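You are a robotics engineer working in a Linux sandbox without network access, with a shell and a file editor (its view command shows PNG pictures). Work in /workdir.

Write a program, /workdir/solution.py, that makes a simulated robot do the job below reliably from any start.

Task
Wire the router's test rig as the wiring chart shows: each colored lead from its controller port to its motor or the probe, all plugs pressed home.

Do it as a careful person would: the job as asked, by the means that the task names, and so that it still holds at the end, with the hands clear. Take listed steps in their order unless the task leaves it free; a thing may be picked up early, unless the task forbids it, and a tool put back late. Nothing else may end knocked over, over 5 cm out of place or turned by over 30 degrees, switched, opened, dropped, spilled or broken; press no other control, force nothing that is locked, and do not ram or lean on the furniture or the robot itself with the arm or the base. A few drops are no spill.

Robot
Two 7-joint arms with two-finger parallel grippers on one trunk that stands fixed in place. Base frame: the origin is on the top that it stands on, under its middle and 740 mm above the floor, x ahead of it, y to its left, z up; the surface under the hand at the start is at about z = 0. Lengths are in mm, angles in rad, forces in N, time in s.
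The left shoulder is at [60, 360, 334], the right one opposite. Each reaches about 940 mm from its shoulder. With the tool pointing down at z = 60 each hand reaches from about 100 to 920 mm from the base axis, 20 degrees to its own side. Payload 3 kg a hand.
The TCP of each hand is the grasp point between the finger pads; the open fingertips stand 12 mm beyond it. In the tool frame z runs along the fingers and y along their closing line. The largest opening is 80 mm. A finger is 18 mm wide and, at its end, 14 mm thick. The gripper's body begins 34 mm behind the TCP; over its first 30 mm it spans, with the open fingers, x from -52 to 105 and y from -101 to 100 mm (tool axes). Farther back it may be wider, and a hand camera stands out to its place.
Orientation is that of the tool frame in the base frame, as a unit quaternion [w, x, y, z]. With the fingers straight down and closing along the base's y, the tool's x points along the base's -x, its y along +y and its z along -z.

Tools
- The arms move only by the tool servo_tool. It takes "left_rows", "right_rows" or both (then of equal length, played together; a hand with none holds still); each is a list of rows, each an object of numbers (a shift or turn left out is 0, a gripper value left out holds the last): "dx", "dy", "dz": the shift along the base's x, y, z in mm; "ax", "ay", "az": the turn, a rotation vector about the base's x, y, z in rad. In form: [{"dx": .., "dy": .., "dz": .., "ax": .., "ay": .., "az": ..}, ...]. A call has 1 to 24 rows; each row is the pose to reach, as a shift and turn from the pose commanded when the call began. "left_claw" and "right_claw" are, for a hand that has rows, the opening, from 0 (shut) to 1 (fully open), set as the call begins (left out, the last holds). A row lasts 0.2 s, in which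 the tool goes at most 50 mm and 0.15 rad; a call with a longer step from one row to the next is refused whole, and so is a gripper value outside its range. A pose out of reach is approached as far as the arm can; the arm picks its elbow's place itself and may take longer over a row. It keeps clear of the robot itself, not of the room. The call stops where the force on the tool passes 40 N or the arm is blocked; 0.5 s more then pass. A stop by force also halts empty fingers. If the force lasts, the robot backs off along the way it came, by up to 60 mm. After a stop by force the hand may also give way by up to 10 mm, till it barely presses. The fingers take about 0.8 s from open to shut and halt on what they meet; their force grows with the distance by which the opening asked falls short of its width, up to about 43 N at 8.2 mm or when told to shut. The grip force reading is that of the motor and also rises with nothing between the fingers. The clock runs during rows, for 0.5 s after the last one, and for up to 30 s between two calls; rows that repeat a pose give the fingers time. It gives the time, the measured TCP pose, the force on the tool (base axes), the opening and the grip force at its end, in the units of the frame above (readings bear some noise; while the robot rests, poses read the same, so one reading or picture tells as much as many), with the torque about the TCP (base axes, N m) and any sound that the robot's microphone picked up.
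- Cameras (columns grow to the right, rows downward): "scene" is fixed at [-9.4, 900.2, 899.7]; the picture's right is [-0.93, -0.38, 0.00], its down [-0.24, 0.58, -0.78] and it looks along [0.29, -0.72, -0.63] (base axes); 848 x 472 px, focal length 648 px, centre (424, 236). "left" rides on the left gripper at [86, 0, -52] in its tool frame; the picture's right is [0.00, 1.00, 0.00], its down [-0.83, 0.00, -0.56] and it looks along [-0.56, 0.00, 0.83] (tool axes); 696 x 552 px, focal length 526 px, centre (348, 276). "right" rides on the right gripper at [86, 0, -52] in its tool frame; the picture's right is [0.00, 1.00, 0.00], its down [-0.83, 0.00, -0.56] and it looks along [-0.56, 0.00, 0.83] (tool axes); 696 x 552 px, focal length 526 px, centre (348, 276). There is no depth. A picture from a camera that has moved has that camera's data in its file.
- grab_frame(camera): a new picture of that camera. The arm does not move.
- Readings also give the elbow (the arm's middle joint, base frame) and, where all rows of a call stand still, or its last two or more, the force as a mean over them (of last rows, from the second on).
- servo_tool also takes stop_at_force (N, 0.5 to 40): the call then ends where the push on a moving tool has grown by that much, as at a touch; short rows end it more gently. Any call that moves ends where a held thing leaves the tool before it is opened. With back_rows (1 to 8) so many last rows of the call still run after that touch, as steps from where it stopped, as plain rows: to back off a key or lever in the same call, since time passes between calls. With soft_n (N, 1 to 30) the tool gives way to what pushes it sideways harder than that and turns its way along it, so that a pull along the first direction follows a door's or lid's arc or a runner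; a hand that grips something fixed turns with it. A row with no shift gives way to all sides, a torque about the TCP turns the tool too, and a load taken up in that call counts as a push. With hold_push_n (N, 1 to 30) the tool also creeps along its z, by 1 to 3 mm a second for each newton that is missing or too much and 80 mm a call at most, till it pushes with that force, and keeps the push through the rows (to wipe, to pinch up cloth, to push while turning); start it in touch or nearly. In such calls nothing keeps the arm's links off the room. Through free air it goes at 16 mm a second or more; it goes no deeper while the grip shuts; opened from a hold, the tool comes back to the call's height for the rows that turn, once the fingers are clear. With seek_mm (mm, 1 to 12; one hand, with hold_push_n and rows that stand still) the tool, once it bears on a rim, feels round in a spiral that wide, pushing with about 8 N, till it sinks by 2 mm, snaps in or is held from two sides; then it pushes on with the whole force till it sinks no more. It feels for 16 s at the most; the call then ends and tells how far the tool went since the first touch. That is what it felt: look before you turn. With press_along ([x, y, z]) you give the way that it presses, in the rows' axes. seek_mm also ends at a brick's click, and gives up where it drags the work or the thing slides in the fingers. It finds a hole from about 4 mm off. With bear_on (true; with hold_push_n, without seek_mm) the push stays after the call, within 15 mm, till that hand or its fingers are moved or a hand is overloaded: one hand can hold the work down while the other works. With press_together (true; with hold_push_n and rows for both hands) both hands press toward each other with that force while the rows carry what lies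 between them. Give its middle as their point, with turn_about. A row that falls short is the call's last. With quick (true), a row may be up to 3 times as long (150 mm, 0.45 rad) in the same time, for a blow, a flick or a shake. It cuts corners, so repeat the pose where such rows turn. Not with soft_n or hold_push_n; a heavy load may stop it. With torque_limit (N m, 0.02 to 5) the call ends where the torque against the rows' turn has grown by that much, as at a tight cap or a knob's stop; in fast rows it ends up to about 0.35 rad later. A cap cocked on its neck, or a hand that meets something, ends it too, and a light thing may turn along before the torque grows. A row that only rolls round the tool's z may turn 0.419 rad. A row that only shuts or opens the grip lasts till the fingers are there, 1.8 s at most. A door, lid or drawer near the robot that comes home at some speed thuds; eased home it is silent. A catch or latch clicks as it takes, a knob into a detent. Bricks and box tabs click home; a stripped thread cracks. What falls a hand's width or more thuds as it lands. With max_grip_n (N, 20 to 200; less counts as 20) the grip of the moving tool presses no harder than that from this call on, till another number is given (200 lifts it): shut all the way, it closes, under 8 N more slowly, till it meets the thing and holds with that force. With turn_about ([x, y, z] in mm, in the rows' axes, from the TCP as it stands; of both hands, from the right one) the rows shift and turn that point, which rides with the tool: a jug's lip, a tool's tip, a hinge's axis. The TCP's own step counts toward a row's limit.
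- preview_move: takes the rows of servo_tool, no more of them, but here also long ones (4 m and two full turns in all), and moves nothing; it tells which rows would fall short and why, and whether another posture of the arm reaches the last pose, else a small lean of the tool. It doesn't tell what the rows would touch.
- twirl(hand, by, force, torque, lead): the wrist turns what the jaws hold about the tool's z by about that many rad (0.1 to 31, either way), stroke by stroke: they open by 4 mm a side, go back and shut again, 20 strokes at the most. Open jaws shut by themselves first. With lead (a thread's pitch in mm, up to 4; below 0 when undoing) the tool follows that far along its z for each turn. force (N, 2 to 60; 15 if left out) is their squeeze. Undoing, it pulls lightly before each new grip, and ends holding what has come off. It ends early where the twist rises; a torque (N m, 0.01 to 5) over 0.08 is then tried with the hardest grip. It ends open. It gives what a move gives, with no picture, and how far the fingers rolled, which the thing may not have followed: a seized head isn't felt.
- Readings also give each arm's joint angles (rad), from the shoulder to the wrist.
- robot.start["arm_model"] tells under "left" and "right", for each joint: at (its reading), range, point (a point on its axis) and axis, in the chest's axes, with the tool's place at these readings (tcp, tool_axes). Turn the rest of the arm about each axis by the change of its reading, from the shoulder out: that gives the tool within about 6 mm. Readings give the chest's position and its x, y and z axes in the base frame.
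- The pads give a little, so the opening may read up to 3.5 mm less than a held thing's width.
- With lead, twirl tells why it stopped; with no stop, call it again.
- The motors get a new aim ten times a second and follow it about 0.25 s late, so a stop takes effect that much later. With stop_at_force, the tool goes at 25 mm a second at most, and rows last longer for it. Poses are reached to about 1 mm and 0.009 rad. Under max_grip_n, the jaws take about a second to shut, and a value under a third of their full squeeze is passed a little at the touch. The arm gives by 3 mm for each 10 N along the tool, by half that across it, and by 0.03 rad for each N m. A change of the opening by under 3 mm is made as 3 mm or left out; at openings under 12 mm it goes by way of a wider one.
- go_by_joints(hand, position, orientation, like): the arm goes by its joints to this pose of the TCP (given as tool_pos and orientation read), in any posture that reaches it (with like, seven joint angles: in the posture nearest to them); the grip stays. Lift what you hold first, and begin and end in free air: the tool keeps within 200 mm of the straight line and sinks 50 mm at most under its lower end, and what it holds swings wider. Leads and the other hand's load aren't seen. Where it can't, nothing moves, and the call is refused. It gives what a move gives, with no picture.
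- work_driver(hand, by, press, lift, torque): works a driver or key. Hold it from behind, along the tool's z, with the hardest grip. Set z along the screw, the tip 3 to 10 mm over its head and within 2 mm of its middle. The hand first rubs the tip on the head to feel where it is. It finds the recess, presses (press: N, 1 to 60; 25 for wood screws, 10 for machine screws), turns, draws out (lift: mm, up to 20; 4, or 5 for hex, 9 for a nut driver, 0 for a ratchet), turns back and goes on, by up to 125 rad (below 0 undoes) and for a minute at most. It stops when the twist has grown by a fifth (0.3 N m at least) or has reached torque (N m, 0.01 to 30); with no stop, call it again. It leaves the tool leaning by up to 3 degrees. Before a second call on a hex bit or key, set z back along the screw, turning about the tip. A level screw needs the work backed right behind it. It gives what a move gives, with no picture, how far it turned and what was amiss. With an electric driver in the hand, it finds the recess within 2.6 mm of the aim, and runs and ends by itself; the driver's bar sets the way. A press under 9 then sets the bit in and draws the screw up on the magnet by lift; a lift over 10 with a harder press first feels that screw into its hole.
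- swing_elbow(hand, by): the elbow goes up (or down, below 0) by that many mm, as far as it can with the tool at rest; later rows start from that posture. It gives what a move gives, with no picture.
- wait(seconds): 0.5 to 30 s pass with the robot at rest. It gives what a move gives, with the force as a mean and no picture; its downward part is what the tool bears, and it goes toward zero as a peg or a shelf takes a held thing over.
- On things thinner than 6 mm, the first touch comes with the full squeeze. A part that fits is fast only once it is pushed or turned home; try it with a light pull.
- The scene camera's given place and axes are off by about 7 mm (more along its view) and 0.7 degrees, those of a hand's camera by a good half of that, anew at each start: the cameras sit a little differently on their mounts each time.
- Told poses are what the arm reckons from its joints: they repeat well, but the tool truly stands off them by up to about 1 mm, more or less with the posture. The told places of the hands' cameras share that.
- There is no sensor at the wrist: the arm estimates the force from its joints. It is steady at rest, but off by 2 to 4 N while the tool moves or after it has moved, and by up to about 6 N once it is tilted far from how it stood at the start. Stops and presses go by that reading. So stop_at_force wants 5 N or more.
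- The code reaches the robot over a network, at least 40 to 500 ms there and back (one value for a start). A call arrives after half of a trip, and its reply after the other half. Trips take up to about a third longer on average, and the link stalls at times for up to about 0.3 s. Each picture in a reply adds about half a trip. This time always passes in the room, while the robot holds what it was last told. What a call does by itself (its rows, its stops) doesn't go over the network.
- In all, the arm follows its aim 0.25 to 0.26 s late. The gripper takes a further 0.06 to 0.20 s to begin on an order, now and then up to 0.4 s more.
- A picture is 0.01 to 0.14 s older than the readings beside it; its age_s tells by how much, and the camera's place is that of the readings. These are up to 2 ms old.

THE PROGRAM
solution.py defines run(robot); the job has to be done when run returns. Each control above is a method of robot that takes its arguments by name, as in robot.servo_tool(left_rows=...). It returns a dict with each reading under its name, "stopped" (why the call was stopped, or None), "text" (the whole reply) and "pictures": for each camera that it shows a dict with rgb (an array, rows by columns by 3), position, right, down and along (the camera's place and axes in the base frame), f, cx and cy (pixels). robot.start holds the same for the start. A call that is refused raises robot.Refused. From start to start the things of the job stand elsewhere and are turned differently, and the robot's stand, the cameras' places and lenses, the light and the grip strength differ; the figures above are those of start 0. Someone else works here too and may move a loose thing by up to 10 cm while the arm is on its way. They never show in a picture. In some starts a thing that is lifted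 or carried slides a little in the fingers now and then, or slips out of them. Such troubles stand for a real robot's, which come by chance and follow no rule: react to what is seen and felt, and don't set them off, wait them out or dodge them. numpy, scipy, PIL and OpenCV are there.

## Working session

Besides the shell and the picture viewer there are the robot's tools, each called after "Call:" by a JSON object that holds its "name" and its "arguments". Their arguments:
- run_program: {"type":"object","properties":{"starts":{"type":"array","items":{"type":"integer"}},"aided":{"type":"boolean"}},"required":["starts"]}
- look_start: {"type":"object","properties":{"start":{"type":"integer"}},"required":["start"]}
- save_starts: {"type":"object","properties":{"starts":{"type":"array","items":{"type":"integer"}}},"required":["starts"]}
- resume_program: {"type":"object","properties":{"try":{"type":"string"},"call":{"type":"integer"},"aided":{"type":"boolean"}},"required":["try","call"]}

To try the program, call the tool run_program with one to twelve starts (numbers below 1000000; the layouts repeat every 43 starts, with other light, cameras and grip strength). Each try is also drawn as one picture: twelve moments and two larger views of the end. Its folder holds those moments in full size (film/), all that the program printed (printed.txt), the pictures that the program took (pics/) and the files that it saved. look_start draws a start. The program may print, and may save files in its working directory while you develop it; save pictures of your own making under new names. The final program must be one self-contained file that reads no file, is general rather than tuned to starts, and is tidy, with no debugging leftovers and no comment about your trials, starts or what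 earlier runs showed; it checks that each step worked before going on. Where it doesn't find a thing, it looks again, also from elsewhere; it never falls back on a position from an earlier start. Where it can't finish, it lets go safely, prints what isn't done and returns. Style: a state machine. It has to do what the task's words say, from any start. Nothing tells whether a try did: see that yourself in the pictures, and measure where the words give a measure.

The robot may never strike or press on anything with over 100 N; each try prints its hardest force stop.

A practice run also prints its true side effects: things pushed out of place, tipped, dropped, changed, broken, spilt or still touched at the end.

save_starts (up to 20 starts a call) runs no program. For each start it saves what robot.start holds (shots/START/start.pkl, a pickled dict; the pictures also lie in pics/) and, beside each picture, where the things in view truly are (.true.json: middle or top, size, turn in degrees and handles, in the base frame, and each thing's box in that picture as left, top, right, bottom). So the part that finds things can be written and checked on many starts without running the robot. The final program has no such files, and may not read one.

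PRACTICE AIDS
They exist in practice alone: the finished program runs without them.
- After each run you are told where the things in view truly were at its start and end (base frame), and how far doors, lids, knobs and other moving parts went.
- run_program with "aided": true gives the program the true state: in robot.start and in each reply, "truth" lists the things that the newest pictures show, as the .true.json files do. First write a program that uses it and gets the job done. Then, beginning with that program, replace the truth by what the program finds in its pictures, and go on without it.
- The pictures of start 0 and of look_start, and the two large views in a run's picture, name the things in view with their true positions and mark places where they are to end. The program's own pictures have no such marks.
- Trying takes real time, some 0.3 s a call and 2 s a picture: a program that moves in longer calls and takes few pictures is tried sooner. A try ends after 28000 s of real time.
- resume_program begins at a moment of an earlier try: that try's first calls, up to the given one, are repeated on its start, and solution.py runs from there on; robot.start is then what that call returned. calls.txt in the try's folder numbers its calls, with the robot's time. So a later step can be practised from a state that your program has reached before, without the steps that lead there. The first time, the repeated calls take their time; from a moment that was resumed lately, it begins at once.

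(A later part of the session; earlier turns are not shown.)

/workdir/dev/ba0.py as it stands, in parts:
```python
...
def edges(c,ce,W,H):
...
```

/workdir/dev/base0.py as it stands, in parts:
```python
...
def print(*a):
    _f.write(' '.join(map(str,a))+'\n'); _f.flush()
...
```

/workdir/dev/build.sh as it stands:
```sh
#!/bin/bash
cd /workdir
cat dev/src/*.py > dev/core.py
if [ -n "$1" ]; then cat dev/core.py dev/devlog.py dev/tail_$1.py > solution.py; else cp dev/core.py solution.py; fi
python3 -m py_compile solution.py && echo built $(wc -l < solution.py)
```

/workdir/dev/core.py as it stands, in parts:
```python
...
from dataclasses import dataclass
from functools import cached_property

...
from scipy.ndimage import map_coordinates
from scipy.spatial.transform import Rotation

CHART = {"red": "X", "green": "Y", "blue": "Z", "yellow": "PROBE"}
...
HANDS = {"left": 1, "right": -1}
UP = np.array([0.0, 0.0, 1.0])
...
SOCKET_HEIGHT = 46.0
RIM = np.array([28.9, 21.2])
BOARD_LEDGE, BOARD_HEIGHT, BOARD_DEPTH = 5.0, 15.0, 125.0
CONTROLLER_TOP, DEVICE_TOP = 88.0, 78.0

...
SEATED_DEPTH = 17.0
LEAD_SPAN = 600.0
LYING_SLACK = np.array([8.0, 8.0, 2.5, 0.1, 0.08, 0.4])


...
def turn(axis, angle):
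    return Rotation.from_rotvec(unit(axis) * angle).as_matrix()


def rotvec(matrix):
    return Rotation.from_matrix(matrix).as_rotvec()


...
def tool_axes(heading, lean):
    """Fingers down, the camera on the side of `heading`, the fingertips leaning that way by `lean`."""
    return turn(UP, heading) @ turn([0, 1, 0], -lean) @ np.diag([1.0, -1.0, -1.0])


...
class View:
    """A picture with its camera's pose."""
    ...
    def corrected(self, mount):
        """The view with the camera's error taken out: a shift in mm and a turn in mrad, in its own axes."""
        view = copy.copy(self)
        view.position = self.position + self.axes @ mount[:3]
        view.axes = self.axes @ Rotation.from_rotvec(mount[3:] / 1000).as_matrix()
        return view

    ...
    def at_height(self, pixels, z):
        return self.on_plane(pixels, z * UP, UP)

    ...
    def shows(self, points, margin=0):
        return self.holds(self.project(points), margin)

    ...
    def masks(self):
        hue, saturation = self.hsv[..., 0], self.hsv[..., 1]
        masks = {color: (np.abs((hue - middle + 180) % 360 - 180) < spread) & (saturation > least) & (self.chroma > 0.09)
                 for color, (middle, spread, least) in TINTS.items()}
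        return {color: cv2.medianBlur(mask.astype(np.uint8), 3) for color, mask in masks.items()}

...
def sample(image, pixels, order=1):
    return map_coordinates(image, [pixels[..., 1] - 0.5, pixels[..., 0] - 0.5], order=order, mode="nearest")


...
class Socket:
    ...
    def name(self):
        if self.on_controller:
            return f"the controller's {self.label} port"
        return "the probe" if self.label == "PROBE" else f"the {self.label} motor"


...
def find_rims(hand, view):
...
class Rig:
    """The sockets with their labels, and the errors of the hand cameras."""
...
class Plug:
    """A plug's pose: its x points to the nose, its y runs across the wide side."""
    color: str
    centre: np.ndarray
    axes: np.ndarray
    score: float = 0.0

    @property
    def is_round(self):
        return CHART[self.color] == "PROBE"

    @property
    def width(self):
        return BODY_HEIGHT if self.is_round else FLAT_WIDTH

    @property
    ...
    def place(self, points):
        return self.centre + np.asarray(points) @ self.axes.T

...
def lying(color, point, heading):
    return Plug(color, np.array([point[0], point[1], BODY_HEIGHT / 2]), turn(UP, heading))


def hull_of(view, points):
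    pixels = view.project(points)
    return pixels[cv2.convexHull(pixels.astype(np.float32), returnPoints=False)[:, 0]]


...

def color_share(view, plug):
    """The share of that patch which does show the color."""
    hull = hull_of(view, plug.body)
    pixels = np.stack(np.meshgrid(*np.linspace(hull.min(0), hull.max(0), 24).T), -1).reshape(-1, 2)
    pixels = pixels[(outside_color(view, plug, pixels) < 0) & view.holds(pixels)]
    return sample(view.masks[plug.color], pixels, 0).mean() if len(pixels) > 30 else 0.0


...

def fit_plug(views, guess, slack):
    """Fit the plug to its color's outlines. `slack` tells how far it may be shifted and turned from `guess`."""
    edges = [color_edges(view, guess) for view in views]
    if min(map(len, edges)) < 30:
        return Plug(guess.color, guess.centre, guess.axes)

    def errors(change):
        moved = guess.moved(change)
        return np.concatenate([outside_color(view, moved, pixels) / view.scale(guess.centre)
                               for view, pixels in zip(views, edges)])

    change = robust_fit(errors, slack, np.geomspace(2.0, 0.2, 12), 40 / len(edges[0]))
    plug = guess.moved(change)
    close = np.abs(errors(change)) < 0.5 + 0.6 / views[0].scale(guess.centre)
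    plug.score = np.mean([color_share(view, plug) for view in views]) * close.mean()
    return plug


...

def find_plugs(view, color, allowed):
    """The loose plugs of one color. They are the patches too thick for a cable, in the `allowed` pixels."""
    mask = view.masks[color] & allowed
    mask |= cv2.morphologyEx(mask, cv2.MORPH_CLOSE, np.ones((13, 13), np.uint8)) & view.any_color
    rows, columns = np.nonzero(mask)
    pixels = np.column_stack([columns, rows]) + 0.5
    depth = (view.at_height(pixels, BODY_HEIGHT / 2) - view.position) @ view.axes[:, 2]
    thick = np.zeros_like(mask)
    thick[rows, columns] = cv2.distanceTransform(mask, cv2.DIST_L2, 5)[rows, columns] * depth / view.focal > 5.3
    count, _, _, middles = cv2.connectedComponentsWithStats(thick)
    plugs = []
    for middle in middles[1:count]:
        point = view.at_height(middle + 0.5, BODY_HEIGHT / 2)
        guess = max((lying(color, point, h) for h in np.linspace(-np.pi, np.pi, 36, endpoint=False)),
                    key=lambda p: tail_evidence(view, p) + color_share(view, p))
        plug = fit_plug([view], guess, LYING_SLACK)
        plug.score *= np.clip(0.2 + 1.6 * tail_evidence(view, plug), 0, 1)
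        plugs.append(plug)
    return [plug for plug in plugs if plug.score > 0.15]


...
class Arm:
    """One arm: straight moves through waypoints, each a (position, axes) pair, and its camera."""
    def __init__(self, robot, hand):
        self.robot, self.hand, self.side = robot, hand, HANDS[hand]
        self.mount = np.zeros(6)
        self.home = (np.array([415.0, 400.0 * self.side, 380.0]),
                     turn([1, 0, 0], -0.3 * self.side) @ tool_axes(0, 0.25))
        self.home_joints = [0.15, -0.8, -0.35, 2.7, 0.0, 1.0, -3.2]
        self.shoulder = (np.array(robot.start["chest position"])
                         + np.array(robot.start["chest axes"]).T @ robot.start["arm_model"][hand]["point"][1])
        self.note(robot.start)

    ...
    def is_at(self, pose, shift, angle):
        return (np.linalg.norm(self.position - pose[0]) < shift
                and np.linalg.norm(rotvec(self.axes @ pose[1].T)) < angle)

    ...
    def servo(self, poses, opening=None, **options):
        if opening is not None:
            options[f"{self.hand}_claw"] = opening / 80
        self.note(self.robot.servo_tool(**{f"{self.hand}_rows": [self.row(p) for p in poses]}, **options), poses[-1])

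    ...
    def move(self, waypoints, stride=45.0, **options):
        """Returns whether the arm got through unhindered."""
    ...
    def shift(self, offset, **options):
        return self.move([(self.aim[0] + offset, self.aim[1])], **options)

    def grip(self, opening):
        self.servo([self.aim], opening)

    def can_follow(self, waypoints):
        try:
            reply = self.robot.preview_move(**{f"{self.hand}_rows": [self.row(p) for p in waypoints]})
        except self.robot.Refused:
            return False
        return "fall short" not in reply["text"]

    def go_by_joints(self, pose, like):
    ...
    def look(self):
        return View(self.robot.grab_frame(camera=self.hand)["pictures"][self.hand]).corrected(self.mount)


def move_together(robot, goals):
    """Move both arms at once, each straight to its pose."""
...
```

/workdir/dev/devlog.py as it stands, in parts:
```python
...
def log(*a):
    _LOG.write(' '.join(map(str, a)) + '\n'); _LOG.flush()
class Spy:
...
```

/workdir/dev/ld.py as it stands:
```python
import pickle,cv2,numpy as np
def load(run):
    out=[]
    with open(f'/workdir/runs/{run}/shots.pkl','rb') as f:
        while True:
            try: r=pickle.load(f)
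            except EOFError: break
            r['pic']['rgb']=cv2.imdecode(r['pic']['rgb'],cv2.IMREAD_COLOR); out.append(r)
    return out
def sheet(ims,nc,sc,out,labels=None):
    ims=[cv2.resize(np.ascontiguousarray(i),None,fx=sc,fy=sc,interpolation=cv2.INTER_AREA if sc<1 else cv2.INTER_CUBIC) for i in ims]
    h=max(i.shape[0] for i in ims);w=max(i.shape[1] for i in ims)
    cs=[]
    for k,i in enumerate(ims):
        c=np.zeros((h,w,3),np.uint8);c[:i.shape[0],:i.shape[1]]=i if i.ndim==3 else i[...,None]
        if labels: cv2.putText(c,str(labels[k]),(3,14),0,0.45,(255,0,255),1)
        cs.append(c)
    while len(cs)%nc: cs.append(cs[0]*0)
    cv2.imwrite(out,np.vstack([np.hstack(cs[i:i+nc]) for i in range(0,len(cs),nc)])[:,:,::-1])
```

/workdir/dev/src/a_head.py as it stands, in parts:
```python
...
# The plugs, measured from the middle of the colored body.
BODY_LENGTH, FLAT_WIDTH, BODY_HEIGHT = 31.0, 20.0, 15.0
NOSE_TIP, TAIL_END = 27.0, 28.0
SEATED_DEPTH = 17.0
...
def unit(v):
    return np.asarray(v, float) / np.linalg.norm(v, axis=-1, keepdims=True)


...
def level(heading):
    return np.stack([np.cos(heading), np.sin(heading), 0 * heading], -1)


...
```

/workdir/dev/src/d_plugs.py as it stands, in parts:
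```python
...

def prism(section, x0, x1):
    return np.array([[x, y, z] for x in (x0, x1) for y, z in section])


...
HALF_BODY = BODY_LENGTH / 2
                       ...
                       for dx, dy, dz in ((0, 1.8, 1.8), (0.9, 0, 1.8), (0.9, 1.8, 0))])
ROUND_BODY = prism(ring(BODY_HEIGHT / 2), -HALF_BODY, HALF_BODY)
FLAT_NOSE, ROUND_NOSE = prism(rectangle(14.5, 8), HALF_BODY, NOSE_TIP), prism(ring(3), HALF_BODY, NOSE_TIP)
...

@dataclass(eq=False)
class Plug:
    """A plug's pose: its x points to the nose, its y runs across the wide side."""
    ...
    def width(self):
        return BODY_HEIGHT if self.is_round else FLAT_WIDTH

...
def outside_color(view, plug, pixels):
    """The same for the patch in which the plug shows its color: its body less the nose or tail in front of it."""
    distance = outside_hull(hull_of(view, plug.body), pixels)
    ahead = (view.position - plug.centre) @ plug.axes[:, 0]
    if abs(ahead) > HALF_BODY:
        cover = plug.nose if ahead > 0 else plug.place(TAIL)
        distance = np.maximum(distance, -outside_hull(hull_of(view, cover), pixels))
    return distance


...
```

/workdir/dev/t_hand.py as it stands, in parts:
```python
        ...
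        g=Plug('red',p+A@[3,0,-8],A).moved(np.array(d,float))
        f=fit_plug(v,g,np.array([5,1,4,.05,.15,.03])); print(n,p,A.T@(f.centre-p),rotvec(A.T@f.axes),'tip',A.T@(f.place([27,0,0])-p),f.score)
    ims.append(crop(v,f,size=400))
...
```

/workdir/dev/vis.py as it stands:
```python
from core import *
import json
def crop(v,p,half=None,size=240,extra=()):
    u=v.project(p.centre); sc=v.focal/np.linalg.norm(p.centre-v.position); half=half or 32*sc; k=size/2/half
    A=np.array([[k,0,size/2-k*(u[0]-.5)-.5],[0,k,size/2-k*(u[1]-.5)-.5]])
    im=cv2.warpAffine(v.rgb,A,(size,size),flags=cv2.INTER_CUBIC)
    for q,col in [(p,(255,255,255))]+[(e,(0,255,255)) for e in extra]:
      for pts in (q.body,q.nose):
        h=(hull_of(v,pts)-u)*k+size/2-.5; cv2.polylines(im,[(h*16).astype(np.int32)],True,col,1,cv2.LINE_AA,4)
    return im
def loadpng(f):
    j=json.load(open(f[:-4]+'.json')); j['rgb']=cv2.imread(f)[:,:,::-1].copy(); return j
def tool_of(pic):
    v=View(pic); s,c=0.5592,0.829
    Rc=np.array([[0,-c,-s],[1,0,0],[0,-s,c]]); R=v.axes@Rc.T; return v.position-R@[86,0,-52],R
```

```bash
cd /workdir/dev; python3 - <<'E'
p='/workdir/dev/src/d_plugs.py'; s=open(p).read()
a=s.index("def prism("); b=s.index("@dataclass(eq=False)\nclass Plug")
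s=s[:a]+'''def rings(*sections):
    """Points round the x axis, for each (x, radius)."""
    circle = level(np.linspace(0, 2 * np.pi, 24, endpoint=False))[:, :2]
    return np.array([[x, *(radius * spoke)] for x, radius in sections for spoke in circle])


def box(low, high, radius=0.0):
    """Points that span a box with rounded edges."""
    spokes = unit(np.array([s for s in itertools.product((0, 1, 2), repeat=3) if sum(s) == 2]))
    middle, half = np.add(high, low) / 2, np.subtract(high, low) / 2
    return np.unique([middle + np.array(signs) * (half - radius + radius * spoke)
                      for signs in itertools.product((1, -1), repeat=3) for spoke in spokes], axis=0)


FLAT_BODY = box(-BODY / 2, BODY / 2, 2.0)
ROUND_BODY = rings((-16, 6.0), (-15.5, 7.1), (-14.3, 7.5), (14.3, 7.5), (15.5, 7.1), (16, 6.0))
FLAT_NOSE = box([16, -7.25, -4.25], [NOSE_TIP - 1, 7.25, 4.25])
ROUND_NOSE = rings((16, 2.7), (23, 2.7), (25, 1.5))
TAIL = rings((-16, 4.7), (-28, 3.2))


'''+s[b:]
s=s.replace("BODY_HEIGHT if self.is_round else FLAT_WIDTH","BODY[2] if self.is_round else BODY[1]").replace("BODY_HEIGHT / 2","BODY[2] / 2").replace("> HALF_BODY","> BODY[0] / 2")
open(p,'w').write(s)
p='/workdir/dev/src/a_head.py'; s=open(p).read()
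s=s.replace("BODY_LENGTH, FLAT_WIDTH, BODY_HEIGHT = 31.0, 20.0, 15.0\nNOSE_TIP, TAIL_END = 27.0, 28.0","BODY = np.array([32.0, 20.0, 15.0])\nNOSE_TIP = 26.0")
open(p,'w').write(s)
E
./build.sh; sed -i 's/fit_plug(v,g/fit_plug([v],g/; s/\[27,0,0\]/[26,0,0]/' t_hand.py; python3 t_hand.py | tail -n +2 | cut -c1-110
```

```text
built 588
10 [331.67 119.59  15.3 ] [ 3.96 -0.13 -7.82] [ 0.01  0.03 -0.  ] tip [29.95 -0.19 -8.5 ] 0.9843643515002823
10 [331.67 119.59  15.3 ] [ 3.96 -0.12 -7.75] [ 0.01  0.03 -0.  ] tip [29.95 -0.2  -8.51] 0.9843643515002823
10 [331.67 119.59  15.3 ] [ 3.96 -0.14 -7.9 ] [ 0.01  0.02 -0.  ] tip [29.95 -0.18 -8.48] 0.9811320754716981
13 [330.93 119.85  89.45] [ 3.81 -0.23 -8.27] [0.01 0.02 0.01] tip [29.8  -0.1  -8.68] 0.9779660350656498
13 [330.93 119.85  89.45] [ 3.81 -0.23 -8.22] [0.01 0.02 0.  ] tip [29.81 -0.1  -8.68] 0.9779660350656498
13 [330.93 119.85  89.45] [ 3.8  -0.23 -8.34] [0.01 0.01 0.01] tip [29.8  -0.09 -8.67] 0.9779660350656498
15 [410.02  47.35  70.5 ] [ 3.88 -0.23 -8.12] [0.01 0.02 0.01] tip [29.88  0.09 -8.52] 0.9968944099378882
15 [410.02  47.35  70.5 ] [ 3.87 -0.23 -8.05] [0.01 0.02 0.01] tip [29.87  0.09 -8.55] 0.9968944099378882
15 [410.02  47.35  70.5 ] [ 3.88 -0.24 -8.2 ] [0.01 0.01 0.01] tip [29.88  0.1  -8.51] 0.9937888198757764
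10 blue [435.84 201.49  12.49] err [-0.16  0.49  0.49] h 1 sc 0.99 d 212
10 yellow [461.77 275.64   8.62] err [-0.23  1.64  1.62] h 1 sc 0.83 d 219
10 red [ 456.61 -233.84    7.26] err [ 0.61 -1.84 -0.74] h -0 sc 1.00 d 205
10 yellow [ 397.14 -340.39    6.88] err [ 0.14 -2.39 -0.12] h -1 sc 0.97 d 187
10 blue [436.21 202.03  11.32] err [ 0.21  1.03 -0.68] h 1 sc 0.98 d 205
10 yellow [462.16 275.89   8.15] err [0.16 1.89 1.15] h 1 sc 0.94 d 241
10 red [ 456.75 -234.33    7.23] err [ 0.75 -2.33 -0.77] h 0 sc 1.00 d 210
10 yellow [ 398.26 -344.72    3.26] err [ 1.26 -6.72 -3.74] h -1 sc 0.98 d 248
10 blue [436.16 201.59  11.42] err [ 0.16  0.59 -0.58] h 0 sc 1.00 d 211
10 yellow [462.05 276.05   8.25] err [0.05 2.05 1.25] h 1 sc 0.96 d 219
10 red [ 456.91 -233.78    7.  ] err [ 0.91 -1.78 -1.  ] h -0 sc 1.00 d 201
22 red [460.4  228.95   6.19] err [ 1.4  -1.05 -1.81] h 1 sc 1.00 d 213
22 blue [400.93 238.21   6.26] err [ 0.93 -0.79 -1.74] h 1 sc 1.00 d 184
22 blue [ 423.88 -375.18    6.26] err [ 0.88 -2.18 -1.74] h -0 sc 1.00 d 217
22 yellow [ 451.6  -291.55    8.2 ] err [-0.4  -1.55  1.2 ] h -3 sc 0.77 d 203
22 red [460.03 229.66   6.69] err [ 1.03 -0.34 -1.31] h 0 sc 1.00 d 215
22 blue [400.73 238.94   6.52] err [ 0.73 -0.06 -1.48] h 0 sc 0.99 d 197
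22 yellow [ 454.26 -294.91    2.91] err [ 2.26 -4.91 -4.09] h -3 sc 0.99 d 239
22 red [460.11 229.21   6.74] err [ 1.11 -0.79 -1.26] h 1 sc 1.00 d 211
22 blue [400.8  238.37   6.15] err [ 0.8  -0.63 -1.85] h 0 sc 0.99 d 188
22 yellow [ 451.85 -291.89    7.22] err [-0.15 -1.89  0.22] h -2 sc 0.97 d 206
19 blue [ 455.53 -225.18    6.97] err [-0.47 -0.18 -1.03] h -1 sc 1.00 d 212
19 red [337.38 257.43   7.3 ] err [-0.62  1.43 -0.7 ] h 0 sc 0.79 d 192
19 yellow [372.95 312.93   3.06] err [-0.05  4.93 -3.94] h 1 sc 0.97 d 224
19 blue [ 456.16 -226.11    6.43] err [ 0.16 -1.11 -1.57] h -0 sc 0.97 d 213
19 blue [ 455.94 -225.46    6.58] err [-0.06 -0.46 -1.42] h -0 sc 1.00 d 207
```

```bash
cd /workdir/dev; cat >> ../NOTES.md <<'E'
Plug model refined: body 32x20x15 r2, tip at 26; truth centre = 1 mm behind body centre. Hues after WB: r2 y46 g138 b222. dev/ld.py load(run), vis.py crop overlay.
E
python3 - <<'E'
p='/workdir/dev/src/c_rig.py'; s=open(p).read()
s=s.rstrip('\n')+'''

    def seated(self, socket):
        """The plug as it sits when it is home."""
        return Plug(socket.color, socket.point - SEATED_DEPTH * self.axes[:, 0], self.axes)

    def blocks(self):
        """The housings and the plugs in them, as boxes in the rig's axes: rows of (low corner, high corner)."""
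        places = {socket: self.local(socket.point)[1] for socket in self.sockets}
        ports = [y for socket, y in places.items() if socket.on_controller]
        boxes = [([0, min(ports) - 31, 0], [BOARD_DEPTH, max(ports) + 31, CONTROLLER_TOP])]
        for socket, y in places.items():
            if not socket.on_controller:
                boxes.append(([0, y - 32, 0], [BOARD_DEPTH, y + 32, DEVICE_TOP]))
            if socket.filled:
                boxes.append(([-37, y - 12, SOCKET_HEIGHT - 9], [0, y + 12, SOCKET_HEIGHT + 9]))
                boxes.append(([-60, y - 4, SOCKET_HEIGHT - 8], [0, y + 4, SOCKET_HEIGHT + 4]))
        return np.array(boxes, float)

    def clearance(self, points):
        """How far the nearest of the points is from the blocks, the board and whatever stands behind it."""
        blocks = self.blocks()
        board = [[-BOARD_LEDGE, blocks[:, 0, 1].min() - 15, 0], [BOARD_DEPTH, blocks[:, 1, 1].max() + 15, BOARD_HEIGHT]]
        behind = [[BOARD_DEPTH, -2000, 0], [2000, 2000, 300]]
        low, high = np.concatenate([blocks, [board, behind]]).transpose(1, 0, 2)
        local = self.local(points)[:, None]
        return np.maximum(low - local, local - high).max(2).min()

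    def hides(self, eye, points):
        """For each point, whether a block lies between it and the eye."""
        eye = self.local(eye)
        ways = self.local(points) - eye + 1e-9
        hidden = np.zeros(len(ways), bool)
        for low, high in self.blocks():
            first, last = (low - eye) / ways, (high - eye) / ways
            hidden |= np.minimum(first, last).max(1) < np.minimum(np.maximum(first, last).min(1), 1)
        return hidden


'''
open(p,'w').write(s)
p='/workdir/dev/src/d_plugs.py'; s=open(p).read()
s=s.replace("    score: float = 0.0\n","    score: float = 0.0\n    covered: bool = False\n")
s=s.replace('''def color_share(view, plug):
    """The share of that patch which does show the color."""''','''def color_share(view, plug, mask=None):
    """The share of that patch which does show the color, or else which lies in `mask`."""''')
s=s.replace("    return sample(view.masks[plug.color], pixels, 0).mean() if len(pixels) > 30 else 0.0",
"    return sample(view.masks[plug.color] if mask is None else mask, pixels, 0).mean() if len(pixels) > 30 else 0.0")
s=s.replace("def find_plugs(view, color, allowed):","def find_plugs(view, color, allowed, slack):").replace("guess, LYING_SLACK)","guess, slack)")
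s=s.replace("        plugs.append(plug)\n","        plug.covered = color_share(view, plug, view.any_color - view.masks[color]) > 0.06\n        plugs.append(plug)\n")
s=s.rstrip('\n')+'''


class Scene:
    """The loose plugs and points on the cables that some views show on the table."""

    def __init__(self, views, rig, slack):
        found, points = [], {color: [] for color in CHART}
        for view in views:
            rows, columns = np.nonzero(view.any_color)
            spots = view.at_height(np.column_stack([columns, rows]) + 0.5, CABLE / 2)
            local = rig.local(spots)
            allowed = np.zeros_like(view.any_color)
            allowed[rows, columns] = (~rig.hides(view.position, spots) & (spots[:, 0] > 40)
                                      & (local[:, 0] < BOARD_DEPTH - 20) & (np.abs(spots[:, 1]) < 720))
            plugs = [plug for color in CHART for plug in find_plugs(view, color, allowed, slack)]
            for plug in plugs:
                plug.score *= 1.0 if view.shows(plug.place([[30, 0, 0], [-40, 0, 0]])).all() else 0.5
                outline = hull_of(view, plug.centre + 1.2 * (plug.body - plug.centre))
                own = cv2.fillConvexPoly(np.zeros_like(allowed), outline.astype(np.int32), 1) & view.masks[plug.color]
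                allowed[own > 0] = 0
            found += plugs
            for color in CHART:
                points[color].append(spots[(view.masks[color] & allowed)[rows, columns] > 0])
        self.cables = {color: np.unique(np.round(np.vstack(p) / 2.5), axis=0) * 2.5 for color, p in points.items()}
        self.plugs = []
        for plug in sorted(found, key=lambda p: -p.score):
            same = self.of(plug.color)
            if (len(same) < sum(s.color == plug.color and not s.filled for s in rig.sockets)
                    and all(np.linalg.norm(other.centre - plug.centre) > 22 for other in same)):
                self.plugs.append(plug)

    def of(self, color):
        return [plug for plug in self.plugs if plug.color == color]

    def obstacles(self, plug, but_cable=False):
        """Points on all else that lies about; their z is the height of its top."""
        parts = []
        for color, points in self.cables.items():
            distance = np.linalg.norm(points - plug.centre, axis=1)
            tops = np.where(plug.covered & (distance < 40), BODY[2] + CABLE, CABLE)
            wanted = np.full(len(points), True) if color != plug.color else (distance > 48) & (not but_cable)
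            parts.append(np.column_stack([points[:, :2], tops])[wanted])
        parts += [other.place(FOOTPRINT) for other in self.plugs if other is not plug]
        return np.vstack(parts)

    def along_cable(self, color, start):
        """The cable's points and how far along it each is from `start`; it may pass under other cables."""
        points = np.vstack([start, self.cables[color]])
        tree = KDTree(points[:, :2])
        distance = dijkstra(tree.sparse_distance_matrix(tree, 28.0).tocsr(), directed=False, indices=0)
        return points[np.isfinite(distance)][1:], distance[np.isfinite(distance)][1:]

    def cable_at(self, color, point):
        """The cable's middle and heading at that point, or None where it is not one straight strand."""
        near = self.cables[color][np.linalg.norm(self.cables[color][:, :2] - point[:2], axis=1) < 15]
        if len(near) < 12:
            return None
        _, spread, ways = np.linalg.svd(near[:, :2] - near[:, :2].mean(0), full_matrices=False)
        return (near.mean(0), np.arctan2(ways[0, 1], ways[0, 0])) if spread[1] < 0.42 * spread[0] else None


'''
s=s.replace("TAIL = rings((-16, 4.7), (-28, 3.2))\n","""TAIL = rings((-16, 4.7), (-28, 3.2))
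FOOTPRINT = np.array([[x, y, 7.5] for x in np.arange(-27.5, 26, 2.5) for y in np.arange(-10, 11, 2.5)
                      if abs(x) < 17 or abs(y) < 6])
""")
open(p,'w').write(s)
p='/workdir/dev/src/a_head.py'; s=open(p).read()
s=s.replace("from scipy.spatial.transform","from scipy.sparse.csgraph import dijkstra\nfrom scipy.spatial import KDTree\nfrom scipy.spatial.transform")
s=s.replace("from functools","from enum import Enum, auto\nfrom functools")
s=s.replace("BOARD_LEDGE, BOARD_HEIGHT, BOARD_DEPTH = 5.0, 15.0, 125.0\nCONTROLLER_TOP, DEVICE_TOP = 88.0, 78.0","BOARD_LEDGE, BOARD_HEIGHT, BOARD_DEPTH = 5.0, 14.0, 125.0\nCONTROLLER_TOP, DEVICE_TOP = 88.0, 79.0")
s=s.replace("LEAD_SPAN = 600.0\nLYING_SLACK = np.array([8.0, 8.0, 2.5, 0.1, 0.08, 0.4])\n",'''CABLE, LEAD_SPAN = 5.0, 600.0

# How far a fit may shift a plug along its own axes and turn it about them.
FAR_SLACK = np.array([8.0, 8.0, 1.0, 0.05, 0.05, 0.4])
NEAR_SLACK = np.array([8.0, 8.0, 4.0, 0.2, 0.1, 0.4])
HELD_SLACK = np.array([5.0, 1.0, 4.0, 0.03, 0.15, 0.03])
SEATED_SLACK = np.array([6.0, 4.0, 1.0, 0.03, 0.03, 0.05])

# The hands.
PAD_SQUASH = 0.8
CARRY_HEIGHT = 80.0
CORRIDOR = 355.0
''')
open(p,'w').write(s)

p='/workdir/dev/src/e_arm.py'; s=open(p).read()
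s=s.replace('''        self.home = (np.array([415.0, 400.0 * self.side, 380.0]),
                     turn([1, 0, 0], -0.3 * self.side) @ tool_axes(0, 0.25))
        self.home_joints = [0.15, -0.8, -0.35, 2.7, 0.0, 1.0, -3.2]
''','''        self.home = (np.array([415.0, 375.0 * self.side, 380.0]),
                     turn([1, 0, 0], -0.34 * self.side) @ tool_axes(0, 0.25))
        self.home_joints = np.array([0.6, -1.0, -0.7, 2.7, -0.3, 1.0, -2.9]) * ([self.side, 1] * 4)[:7]
''')
s=s.replace('''    def can_follow(''','''    def go_home(self):
        """Up, out into the corridor and home; by the joints if that fails or leaves the arm in an odd posture."""
        if not self.is_at(self.home, 10, 0.1):
            above = np.array([*self.position[:2], max(self.position[2], CARRY_HEIGHT + 30)])
            out = np.array([np.clip(above[0], CORRIDOR + 25, self.home[0][0]), above[1], max(above[2], 190)])
            self.move([(above, self.axes), (out, self.axes), self.home])
        if not self.is_at(self.home, 10, 0.1) or np.abs(self.joints - self.home_joints).max() > 0.9:
            if self.position[2] < 170:
                self.shift(np.array([0, 0, 190 - self.position[2]]))
            self.go_by_joints(self.home, self.home_joints)
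        return self.is_at(self.home, 25, 0.2)

    def ease(self, pose):
        """Roughly how far the pose lies inside the arm's reach: not too folded, stretched or rolled (mm)."""
        position, axes = pose
        out = position - 207 * axes[:, 2] - self.shoulder
        span = np.hypot(np.hypot(*out[:2]) - 88, out[2])
        heading = self.side * np.arctan2(axes[1, 0], axes[0, 0])
        roll = heading - self.side * np.arctan2(out[1], out[0])
        return min(span - 190, 700 - span, 150 * (roll + 0.45), 150 * (heading + 1.3), 300 * (3.0 - heading))

    def can_follow(''')
open(p,'w').write(s)
E
cat > src/f_plan.py <<'E'
# ---------------------------------------------------------------- planning

class Hold(Enum):
    SIDES = auto()
    ENDS = auto()
    CABLE = auto()


@dataclass
class Grasp:
    """A way to take a lead. `plug` is the plug as it will lie once the fingers have shut on it."""
    hold: Hold
    arm: Arm
    plug: Plug
    pose: tuple
    opening: float
    width: float
    cost: float

    def lifted(self, height=CARRY_HEIGHT):
        return np.array([*self.pose[0][:2], max(height, self.pose[0][2] + 35)]), self.pose[1]

    def plug_in_tool(self):
        position, axes = self.pose
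        return Plug(self.plug.color, (self.plug.centre - position) @ axes, axes.T @ self.plug.axes)


def tool_pose(held, plug):
    """Where the tool is when the plug that it holds as `held` lies as `plug`."""
    axes = plug.axes @ held.axes.T
    return plug.centre - axes @ held.centre, axes


def hand_points(pose, opening):
    """Points on the underside of the hand, at the pose and on the way down to it."""
    palm = [(x, y, z) for x, z in ((-22, -34), (22, -34), (-32, -52), (32, -52)) for y in np.linspace(-101, 101, 13)]
    fittings = [(x, y, z) for x, z in ((-52, -45), (60, -56), (92, -49), (105, -66)) for y in (-24, 0, 24)]
    fingers = [(x, side * (opening / 2 + y), z) for x in (-9, 9) for side in (-1, 1)
               for y, z in ((0, 12.5), (15, 12.5), (20, -6), (26, -25))]
    points = pose[0] + np.array(palm + fittings + fingers) @ pose[1].T
    return np.vstack([points + rise * UP for rise in (0, 14, 28)])


def crowding(pose, opening, width, obstacles):
    """About how many square cm of other things lie where the fingertips come down and shut."""
    position, axes = pose
    tip = position + 12.5 * axes[:, 2]
    along, across = np.abs((obstacles - tip)[:, :2] @ unit(axes[:2, :2].T).T).T
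    under = (along < 11) & (across > width / 2 - 2) & (across < opening / 2 + 17)
    return 0.06 * np.sum(under & (obstacles[:, 2] > tip[2] - 1.5))


class Planner:
    """Weighs the ways to take each loose plug, and the places to put one down."""

    def __init__(self, arms, rig):
        self.arms, self.rig = arms, rig
        self.failed = []

    def price(self, grasp, obstacles):
        """Add what speaks against the grasp to its cost; returns whether it can be done at all."""
        ease = min(grasp.arm.ease(grasp.pose), grasp.arm.ease(grasp.lifted()))
        if ease < 0 or self.rig.clearance(hand_points(grasp.pose, grasp.opening)) < 2.5:
            return False
        grasp.cost += (max(0, 20 - ease) + np.linalg.norm(grasp.pose[0] - grasp.arm.shoulder) / 200
                       + 25 * np.sqrt(crowding(grasp.pose, grasp.opening, grasp.width, obstacles)))
        for old in self.failed:
            if old.hold is grasp.hold and old.plug.color == grasp.plug.color:
                near = old.arm is grasp.arm and np.linalg.norm(old.pose[0] - grasp.pose[0]) < 30
                grasp.cost += 25 if near else 4
        return True

    def side_grasps(self, plug, obstacles):
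        """Fingers on the plug's sides, the camera over its nose: the grip that can press it home."""
        grasps = []
        for arm, (rise, cost) in itertools.product(self.arms, ((8.5, 0), (12.0, 12 if plug.is_round else 6))):
            centre = np.array([*plug.centre[:2], max(plug.centre[2], BODY[2] / 2)])
            pose = centre - 3 * level(plug.heading) + rise * UP, tool_axes(plug.heading, 0.2)
            grasps.append(Grasp(Hold.SIDES, arm, Plug(plug.color, centre, turn(UP, plug.heading)), pose,
                                plug.width + 12, plug.width - PAD_SQUASH, cost))
        return [grasp for grasp in grasps if self.price(grasp, obstacles)]

    def end_grasps(self, plug, obstacles):
        """Fingers on the body's two ends, over nose and tail: the hand then lies along the rig and fits beside it."""
        grasps = []
        for arm, way, skew in itertools.product(self.arms, (-1, 1), (0, -0.15, 0.15, -0.3, 0.3)):
            heading = plug.heading + skew + way * np.pi / 2
            centre = np.array([*plug.centre[:2], max(plug.centre[2], BODY[2] / 2)])
            pose = centre - 8 * level(heading) + 15.5 * UP, tool_axes(heading, 0.28)
            grasps.append(Grasp(Hold.ENDS, arm, Plug(plug.color, centre, turn(UP, plug.heading + skew)), pose,
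                                41.0, BODY[0] - 1.4, 30 + 40 * abs(skew)))
        return [grasp for grasp in grasps if self.price(grasp, obstacles)]

    def cable_grasps(self, scene, plug, points, costs):
        """Fingers on the plug's cable, at any of the points that lies on the table."""
        obstacles = np.vstack([scene.obstacles(plug, but_cable=True), plug.place(FOOTPRINT)])
        hanging = [socket.point for socket in self.rig.sockets if socket.filled and socket.color == plug.color]
        grasps = []
        for point, cost in zip(points, costs):
            strand = scene.cable_at(plug.color, point)
            if strand and all(np.linalg.norm(point - socket) > 130 for socket in hanging):
                for arm, way in itertools.product(self.arms, (0, np.pi)):
                    pose = np.array([*strand[0][:2], 13.5]), tool_axes(strand[1] + way, 0)
                    grasps.append(Grasp(Hold.CABLE, arm, plug, pose, 22.0, CABLE - PAD_SQUASH, cost))
        return [grasp for grasp in grasps if self.price(grasp, obstacles)]

    def socket_for(self, scene, plug):
        """The free socket on the same side as this end of the lead."""
        free = [socket for socket in self.rig.sockets if socket.color == plug.color and not socket.filled]
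        rest = [other.centre for other in scene.of(plug.color) if other is not plug] or scene.cables[plug.color]
        way = np.sign(plug.centre[1] - np.mean(rest, axis=0)[1]) if len(rest) else np.sign(plug.heading)
        return max(free, key=lambda socket: way * socket.point[1])

    def can_insert(self, grasp, socket):
        return grasp.hold is Hold.SIDES and grasp.arm.ease(tool_pose(grasp.plug_in_tool(), self.rig.seated(socket))) > 0

    def options(self, scene, plug):
        """All ways to get on with this plug; those that only move it cost more."""
        socket, obstacles = self.socket_for(scene, plug), scene.obstacles(plug)
        grasps = self.side_grasps(plug, obstacles) + self.end_grasps(plug, obstacles)
        for grasp in grasps:
            grasp.cost += 40 * (grasp.hold is Hold.SIDES and not self.can_insert(grasp, socket))
        if min((grasp.cost for grasp in grasps), default=np.inf) > 60:
            points, lengths = scene.along_cable(plug.color, plug.place([-30, 0, 0]))
            some = np.flatnonzero((lengths > 20) & (lengths < 340))[::4]
            grasps += self.cable_grasps(scene, plug, points[some], 55 + lengths[some] / 12)
        return grasps

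    def in_the_way(self, scene, plug, socket):
        """What it costs that this plug and its cable will hang over other loose plugs."""
        offsets = [self.rig.local(other.centre) - self.rig.local(socket.point)
                   for other in scene.plugs if other is not plug]
        return sum(100 * (x > -115 and abs(y) < 90) + 15 * (x > -220 and abs(y) < 70) for x, y, _ in offsets)

    def choose(self, scene):
        """The cheapest grasp and the socket its plug is meant for. The controller's ends come first."""
        choices = []
        for plug in scene.plugs:
            socket = self.socket_for(scene, plug)
            grasp = min(self.options(scene, plug), key=lambda g: g.cost, default=None)
            if grasp:
                cost = grasp.cost + 45 * (not socket.on_controller)
                cost += self.in_the_way(scene, plug, socket) * self.can_insert(grasp, socket)
                choices.append((cost, grasp, socket))
        return min(choices, key=lambda choice: choice[0], default=(0, None, None))[1:]

    def place_cost(self, scene, plug, obstacles):
        """How hard it would be to take a plug by its sides and insert it, if it lay like this."""
        socket = self.socket_for(scene, plug)
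        costs = [g.cost for g in self.side_grasps(plug, obstacles) if self.can_insert(g, socket)]
        offsets = np.abs((obstacles - plug.centre)[:, :2] @ plug.axes[:2, :2])
        crowd = np.exp(-np.maximum(offsets - [30, 14], 0).max(1) / 8) * obstacles[:, 2] / CABLE
        return min(costs, default=200) + 4 * np.sqrt(crowd.sum())

    def slack_left(self, color, point):
        """How much of the lead is to spare if a place on it is at `point`, while its other end is plugged in."""
        ends = [s.point - 80 * self.rig.axes[:, 0] for s in self.rig.sockets if s.color == color and s.filled]
        return min((LEAD_SPAN - 110 - np.linalg.norm(point - end) for end in ends), default=np.inf)

    def resting_pose(self, scene, plug, grasp, socket):
        """The tool's pose that lays the held plug down in a free place, ready for a grip on its sides."""
        held, obstacles = grasp.plug_in_tool(), scene.obstacles(plug, but_cable=True)
        rest = Scene.only([other for other in scene.plugs if other is not plug], scene)
        heading = np.copysign(np.pi / 2, plug.heading if abs(np.sin(plug.heading)) > 0.3 else socket.point[1])
        places = []
        for x, dy, swing in itertools.product(np.arange(-215, -119, 12), np.arange(-180, 91, 30), (0, 0.3)):
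            point = [self.rig.origin[0] + x, plug.centre[1] + dy * np.sign(heading)]
            target = lying(plug.color, point, heading + swing * np.sign(heading))
            for roll in (0, 0.17, 0.32) if grasp.hold is Hold.ENDS else (0,):
                tipped = Plug(plug.color, target.centre + 9 * roll * UP, target.axes)
                position, axes = tool_pose(held, tipped)
                axes = turn(axes[:, 1], -roll) @ axes
                pose = tipped.centre - axes @ held.centre, axes
                if (min(grasp.arm.ease(pose), grasp.arm.ease((pose[0] + 50 * UP, axes))) > 3
                        and self.rig.clearance(hand_points(pose, grasp.opening)) > 5):
                    cost = (self.place_cost(rest, target, obstacles) + 15 * roll + 5 * swing
                            + np.linalg.norm(target.centre - plug.centre) / 20 + max(0, dy) / 10
                            + max(0, -self.slack_left(plug.color, target.centre)))
                    places.append((cost, pose))
                    break
        return min(places, key=lambda place: place[0], default=(0, None))[1]

    def drag_goal(self, scene, grasp):
        """Where to take the held cable so that the plug, trailing behind, ends up easy to grip."""
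        plug, (start, axes) = grasp.plug, grasp.pose
        obstacles = scene.obstacles(plug, but_cable=True)
        rest = Scene.only([other for other in scene.plugs if other is not plug], scene)
        length = np.linalg.norm((plug.centre - start)[:2])
        goals = []
        for x, dy in itertools.product(np.arange(-255, -94, 32), np.arange(-360, 361, 30)):
            goal = np.array([self.rig.origin[0] + x, start[1] + dy, 40.0])
            way = np.linspace(start + 25 * UP, goal, 16)
            if min(grasp.arm.ease((point, axes)) for point in way[3::4]) < 0:
                continue
            end = plug.centre[:2]
            for point in way[:, :2]:
                end = point + min(length, np.linalg.norm(end - point)) * unit(end - point)
            target = lying(plug.color, end, np.arctan2(*(end - goal[:2])[::-1]))
            nearer = Plug(plug.color, target.centre + 30 * level(target.heading), target.axes)
            cost = (sum(self.place_cost(rest, p, obstacles) for p in (target, nearer)) / 2
                    + np.linalg.norm(goal - start) / 15 + max(0, length - self.slack_left(plug.color, goal))
                    + 100 * (np.linalg.norm(target.centre - plug.centre) < 40))
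            goals.append((cost, goal))
        return min(goals, key=lambda goal: goal[0], default=(0, start + 25 * UP))[1]


E
python3 - <<'E'
p='/workdir/dev/src/f_plan.py'; s=open(p).read()
s=s.replace('''    def place_cost(self, scene, plug, obstacles):
        """How hard it would be to take a plug by its sides and insert it, if it lay like this."""
        socket = self.socket_for(scene, plug)
''','''    def place_cost(self, plug, socket, obstacles):
        """How hard it would be to take a plug by its sides and insert it, if it lay like this."""
''')
s=s.replace("        rest = Scene.only([other for other in scene.plugs if other is not plug], scene)\n","")
s=s.replace("self.place_cost(rest, target, obstacles)","self.place_cost(target, socket, obstacles)").replace("self.place_cost(rest, p, obstacles)","self.place_cost(p, socket, obstacles)")
s=s.replace("def drag_goal(self, scene, grasp):","def drag_goal(self, scene, grasp, socket):")
s=s.replace("def resting_pose(self, scene, plug, grasp, socket):","def resting_pose(self, scene, grasp, held, socket):")
s=s.replace("        held, obstacles = grasp.plug_in_tool(), scene.obstacles(plug, but_cable=True)\n","        plug = grasp.plug\n        obstacles = scene.obstacles(plug, but_cable=True)\n")
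s=s.replace('''                tipped = Plug(plug.color, target.centre + 9 * roll * UP, target.axes)
                position, axes = tool_pose(held, tipped)
                axes = turn(axes[:, 1], -roll) @ axes
                pose = tipped.centre - axes @ held.centre, axes
''','''                axes = tool_pose(held, target)[1] @ turn([0, 1, 0], -roll)
                pose = target.centre + 9 * roll * UP - axes @ held.centre, axes
''')
open(p,'w').write(s)
p='/workdir/dev/src/d_plugs.py'; s=open(p).read()
s=s.replace("for other in self.plugs if other is not plug]\n        return np.vstack(parts)","for other in self.plugs\n                  if other.color != plug.color or np.linalg.norm(other.centre - plug.centre) > 22]\n        return np.vstack(parts)")
open(p,'w').write(s)
E
cat > src/g_job.py <<'E'
# ---------------------------------------------------------------- the job

# Poses from which the rig is looked at: x, y, z, turn and lean, mirrored for the right hand.
RIG_VIEWS = [[(385, 180, 220, 0.0, 0.1), (430, 270, 135, 0.0, 0.1), (420, 230, 135, 0.7, 0.0),
              (420, 200, 135, -0.7, 0.0), (490, 230, 170, 0.0, -0.25), (430, 170, 200, -0.5, 0.0)],
             [(420, 400, 180, 0.0, 0.1), (430, 380, 135, 0.5, 0.0), (430, 340, 135, -0.5, 0.0)],
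             [(400, 490, 220, 0.0, 0.1), (370, 300, 230, 0.0, 0.2), (370, 150, 260, 0.0, 0.2),
              (440, 150, 150, 0.5, 0.0)]]
MOST_ROUNDS = 60


class State(Enum):
    LOCATE_RIG = auto()
    SURVEY = auto()
    PLAN = auto()
    INSPECT = auto()
    GRASP = auto()
    CARRY = auto()
    INSERT = auto()
    SET_DOWN = auto()
    DRAG = auto()
    RELEASE = auto()
    GIVE_UP = auto()
    DONE = auto()


class Job:
    """The state machine. Each state is a method that returns the next state."""

    def __init__(self, robot):
        self.robot = robot
        self.arms = [Arm(robot, hand) for hand in HANDS]
        self.rig = self.planner = self.scene = None
        self.chosen = self.socket = self.held = None
        self.rounds = 0

    def step(self, state):
        return getattr(self, state.name.lower())()

    @property
    def arm(self):
        return self.chosen.arm

    def failure(self):
        self.planner.failed.append(self.chosen)
        return State.RELEASE

    def move_both(self, x, y, z, heading, lean):
        return move_together(self.robot, [(arm, (np.array([x, y * arm.side, z], float),
                                                 tool_axes(heading * arm.side, lean))) for arm in self.arms])

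    def locate_rig(self):
        self.move_both(420, 230, max(340, *(arm.position[2] for arm in self.arms)), np.pi, 0)
        rims = []
        for poses in RIG_VIEWS:
            for x, y, z, swing, lean in poses:
                self.move_both(x, y, z, np.pi + swing, -lean)
                rims += [rim for arm in self.arms for rim in find_rims(arm.hand, arm.look())]
            self.rig = Rig(rims) if len(rims) > 12 else None
            if self.rig and self.rig.complete:
                break
        else:
            self.rig = None
        self.move_both(430, 300, 330, np.pi / 2, 0)
        move_together(self.robot, [(arm, arm.home) for arm in self.arms])
        if not self.rig:
            return State.GIVE_UP
        for arm in self.arms:
            arm.mount = self.rig.mounts[arm.hand]
        self.planner = Planner(self.arms, self.rig)
        return State.SURVEY

    def survey(self):
        self.rounds += 1
        if not all([arm.go_home() for arm in self.arms]):
            return State.GIVE_UP
        views = [arm.look() for arm in self.arms]
        for socket in self.rig.sockets:
            seated = self.rig.seated(socket)
            shares = [color_share(view, seated) for view in views if view.shows(seated.body).all()]
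            socket.filled = socket.filled and max(shares, default=1.0) > 0.3
        if all(socket.filled for socket in self.rig.sockets):
            return State.DONE
        self.scene = Scene(views, self.rig, FAR_SLACK)
        return State.PLAN if self.rounds < MOST_ROUNDS else State.GIVE_UP

    def plan(self):
        self.chosen, self.socket = self.planner.choose(self.scene)
        return State.INSPECT if self.chosen else State.GIVE_UP

    def inspect(self):
        """Look at the chosen place from close by, and settle the grasp on what lies there now."""
        grasp, arm = self.chosen, self.arm
        position, axes = grasp.lifted(CARRY_HEIGHT + 5)
        eye = position + axes @ [86, 0, -52]
        position = position - max(0, self.rig.local(eye)[0] + 20) * self.rig.axes[:, 0]
        way = [(np.array([max(position[0], CORRIDOR + 25), position[1], 190]), axes), (position, axes)]
        if not arm.move(way, opening=grasp.opening):
            return self.failure()
        near = Scene([arm.look()], self.rig, NEAR_SLACK)
        if grasp.hold is Hold.CABLE:
            points = near.cables[grasp.plug.color]
            offsets = np.linalg.norm((points - grasp.pose[0])[:, :2], axis=1)
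            some = np.flatnonzero(offsets < 25)[::3]
            grasps = self.planner.cable_grasps(near, grasp.plug, points[some], offsets[some] / 2)
        else:
            ways = self.planner.side_grasps if grasp.hold is Hold.SIDES else self.planner.end_grasps
            grasps = [g for plug in near.of(grasp.plug.color) if np.linalg.norm(plug.centre - grasp.plug.centre) < 30
                      for g in ways(plug, near.obstacles(plug))]
        grasps = [g for g in grasps if g.arm is arm and np.linalg.norm(rotvec(g.pose[1] @ axes.T)) < 0.7]
        if not grasps:
            return self.failure()
        self.chosen = min(grasps, key=lambda g: g.cost)
        return State.GRASP

    def grasp(self):
        grasp, arm = self.chosen, self.arm
        position, axes = grasp.pose
        if not arm.move([grasp.lifted(), (position + 16 * UP, axes)], stride=25):
            return self.failure()
        arm.aim = arm.position, arm.axes
        deeper = {Hold.SIDES: 0.0, Hold.ENDS: 4.0, Hold.CABLE: 0.5}[grasp.hold]
        arm.move([(position - deeper * UP, axes)], stride=4, stop_at_force=6)
        if arm.position[2] > position[2] + 4.5:
            return self.failure()
        grasp.pose = arm.position, arm.axes
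        arm.grip(0)
        if not self.holding():
            return self.failure()
        self.held = grasp.plug_in_tool()
        if grasp.hold is Hold.CABLE:
            return State.DRAG
        return State.CARRY if self.planner.can_insert(grasp, self.socket) else State.SET_DOWN

    def holding(self):
        return abs(self.arm.width - self.chosen.width) < 2.2

    def before_socket(self, gap):
        """The tool's pose with the held plug's nose this far in front of its socket."""
        position, axes = tool_pose(self.held, self.rig.seated(self.socket))
        return position - (gap + NOSE_TIP - SEATED_DEPTH) * self.rig.axes[:, 0], axes

    def carry(self):
        """Bring the plug in front of its socket and measure how it now lies in the fingers."""
        arm, lifted = self.arm, self.chosen.lifted()
        position, axes = self.before_socket(45)
        corridor = np.array([max(lifted[0][0], CORRIDOR), lifted[0][1], lifted[0][2]])
        above = np.array([*position[:2], CARRY_HEIGHT])
        half_turn = Rotation.from_rotvec(rotvec(axes @ lifted[1].T) * 0.15).as_matrix() @ lifted[1]
        arrived = arm.move([lifted, (corridor, half_turn), (above, axes), (position, axes)], stride=30)
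        if not self.holding():
            return self.failure()
        if not arrived:
            self.planner.failed.append(self.chosen)
            return State.SET_DOWN
        plug = fit_plug([arm.look()], Plug(self.held.color, arm.position + arm.axes @ self.held.centre,
                                           arm.axes @ self.held.axes), HELD_SLACK)
        if plug.score < 0.5:
            self.planner.failed.append(self.chosen)
            return State.SET_DOWN
        self.held = Plug(plug.color, (plug.centre - arm.position) @ arm.axes, arm.axes.T @ plug.axes, plug.score)
        if self.rig.clearance(hand_points(self.before_socket(SEATED_DEPTH - NOSE_TIP), arm.width)) < 0:
            return State.SET_DOWN
        return State.INSERT

    def nose_depth(self):
        return self.rig.local(self.arm.position + self.arm.axes @ self.held.place([NOSE_TIP, 0, 0]))[0]

    def insert(self):
        arm, inward = self.arm, self.rig.axes[:, 0]
        arm.move([self.before_socket(6)], stride=20)
        arm.aim = arm.position, arm.axes
        arm.move([self.before_socket(2), self.before_socket(-4.5)], stride=2.5, stop_at_force=9)
        seek = {} if self.nose_depth() > 2.5 else {"seek_mm": 5}
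        arm.servo([arm.aim] * (2 if seek else 8), hold_push_n=24, press_along=inward.tolist(), **seek)
        if "snap" in arm.reply.get("heard", ""):
            self.socket.filled = True
            return State.RELEASE
        self.planner.failed.append(self.chosen)
        arm.move([self.before_socket(45)], stride=15)
        return State.SET_DOWN if self.holding() else State.RELEASE

    def set_down(self):
        arm = self.arm
        pose = self.planner.resting_pose(self.scene, self.chosen, self.held, self.socket) or self.chosen.pose
        height = max(arm.position[2], pose[0][2] + 45)
        way = [(np.array([*arm.position[:2], height]), arm.axes), (np.array([*pose[0][:2], height]), pose[1]),
               (pose[0] + 10 * UP, pose[1])]
        if not arm.move(way, stride=25):
            self.planner.failed.append(self.chosen)
        if self.holding():
            arm.shift((pose[0][2] - arm.position[2]) * UP, stride=4, stop_at_force=6)
        return State.RELEASE

    def drag(self):
        arm = self.arm
        goal = self.planner.drag_goal(self.scene, self.chosen, self.socket)
        way = [(arm.position + 25 * UP, arm.axes), (goal, arm.axes), (np.array([*goal[:2], 20]), arm.axes)]
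        return State.RELEASE if arm.move(way, stride=20) else self.failure()

    def release(self):
        if self.arm.width < self.chosen.opening - 3:
            self.arm.aim = self.arm.position, self.arm.axes
            self.arm.grip(self.chosen.opening)
        return State.SURVEY

    def give_up(self):
        for arm in self.arms:
            arm.go_home()
        if not self.rig:
            print("Not done: the rig's sockets were not all found, so no lead is plugged in.")
        for socket in self.rig.sockets if self.rig else []:
            if not socket.filled:
                print(f"Not done: the {socket.color} lead is not plugged into {socket.name}.")
        return State.DONE


def run(robot):
    job, state = Job(robot), State.LOCATE_RIG
    while state is not State.DONE:
        state = job.step(state)
E
cat > tail_log.py <<'E'
def _pl(p): return '%s(%.1f,%.1f,%.1f h%.0f p%.2f r%.2f s%.2f%s)' % (p.color[0], *p.centre, np.degrees(p.heading), -np.arcsin(p.axes[2, 0]), np.arctan2(p.axes[2, 1], p.axes[2, 2]), p.score, ' cov' * int(p.covered))
def _truth(robot, color=None):
    return ' '.join('%s(%d,%d,%d y%d t%d)' % (t['name'][0], *t['centre'], (t['yaw'] + 270) % 360 - 180, t['tilt']) for t in robot.truth or [] if t['name'].endswith('plug') and (color is None or t['name'].startswith(color)))
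def run(robot):
    import traceback
    robot = Spy(robot); job, state = Job(robot), State.LOCATE_RIG; trail = []
    try:
        while state is not State.DONE:
            log('==', state.name, 'call', robot.n); robot.tag = state.name; t = _time.process_time()
            nf = len(job.planner.failed) if job.planner else 0
            new = job.step(state); g = job.chosen
            if _time.process_time() - t > 3: log('  cpu %.1f' % (_time.process_time() - t))
            if state is State.LOCATE_RIG and job.rig: log('  rig', job.rig.mounts, job.rig.origin, job.rig.heading, [(s.label, s.on_controller, s.point.round(1).tolist()) for s in job.rig.sockets]); _pk.dump(job.rig.mounts, open('mounts.pkl', 'wb'))
            if state is State.SURVEY and job.scene: log('  scene', *map(_pl, job.scene.plugs)); log('  truth', _truth(robot))
            if state in (State.PLAN, State.INSPECT) and g: log('  grasp', g.hold.name, g.arm.hand, _pl(g.plug), g.pose[0], 'cost %.0f' % g.cost, '->', job.socket.name, _truth(robot, g.plug.color) if state is State.INSPECT else '')
            if state is State.PLAN and g: trail.append(g.plug.color[0] + g.hold.name[0])
            if state is State.CARRY and job.held:
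                a = job.arm; log('  held', _pl(Plug(g.plug.color, a.position + a.axes @ job.held.centre, a.axes @ job.held.axes, job.held.score)), 'in tool', job.held.centre, 'was', g.plug_in_tool().centre, _truth(robot, g.plug.color))
            if state is State.INSERT: log('  depth %.1f' % job.nose_depth()); trail[-1] += '+' * job.socket.filled
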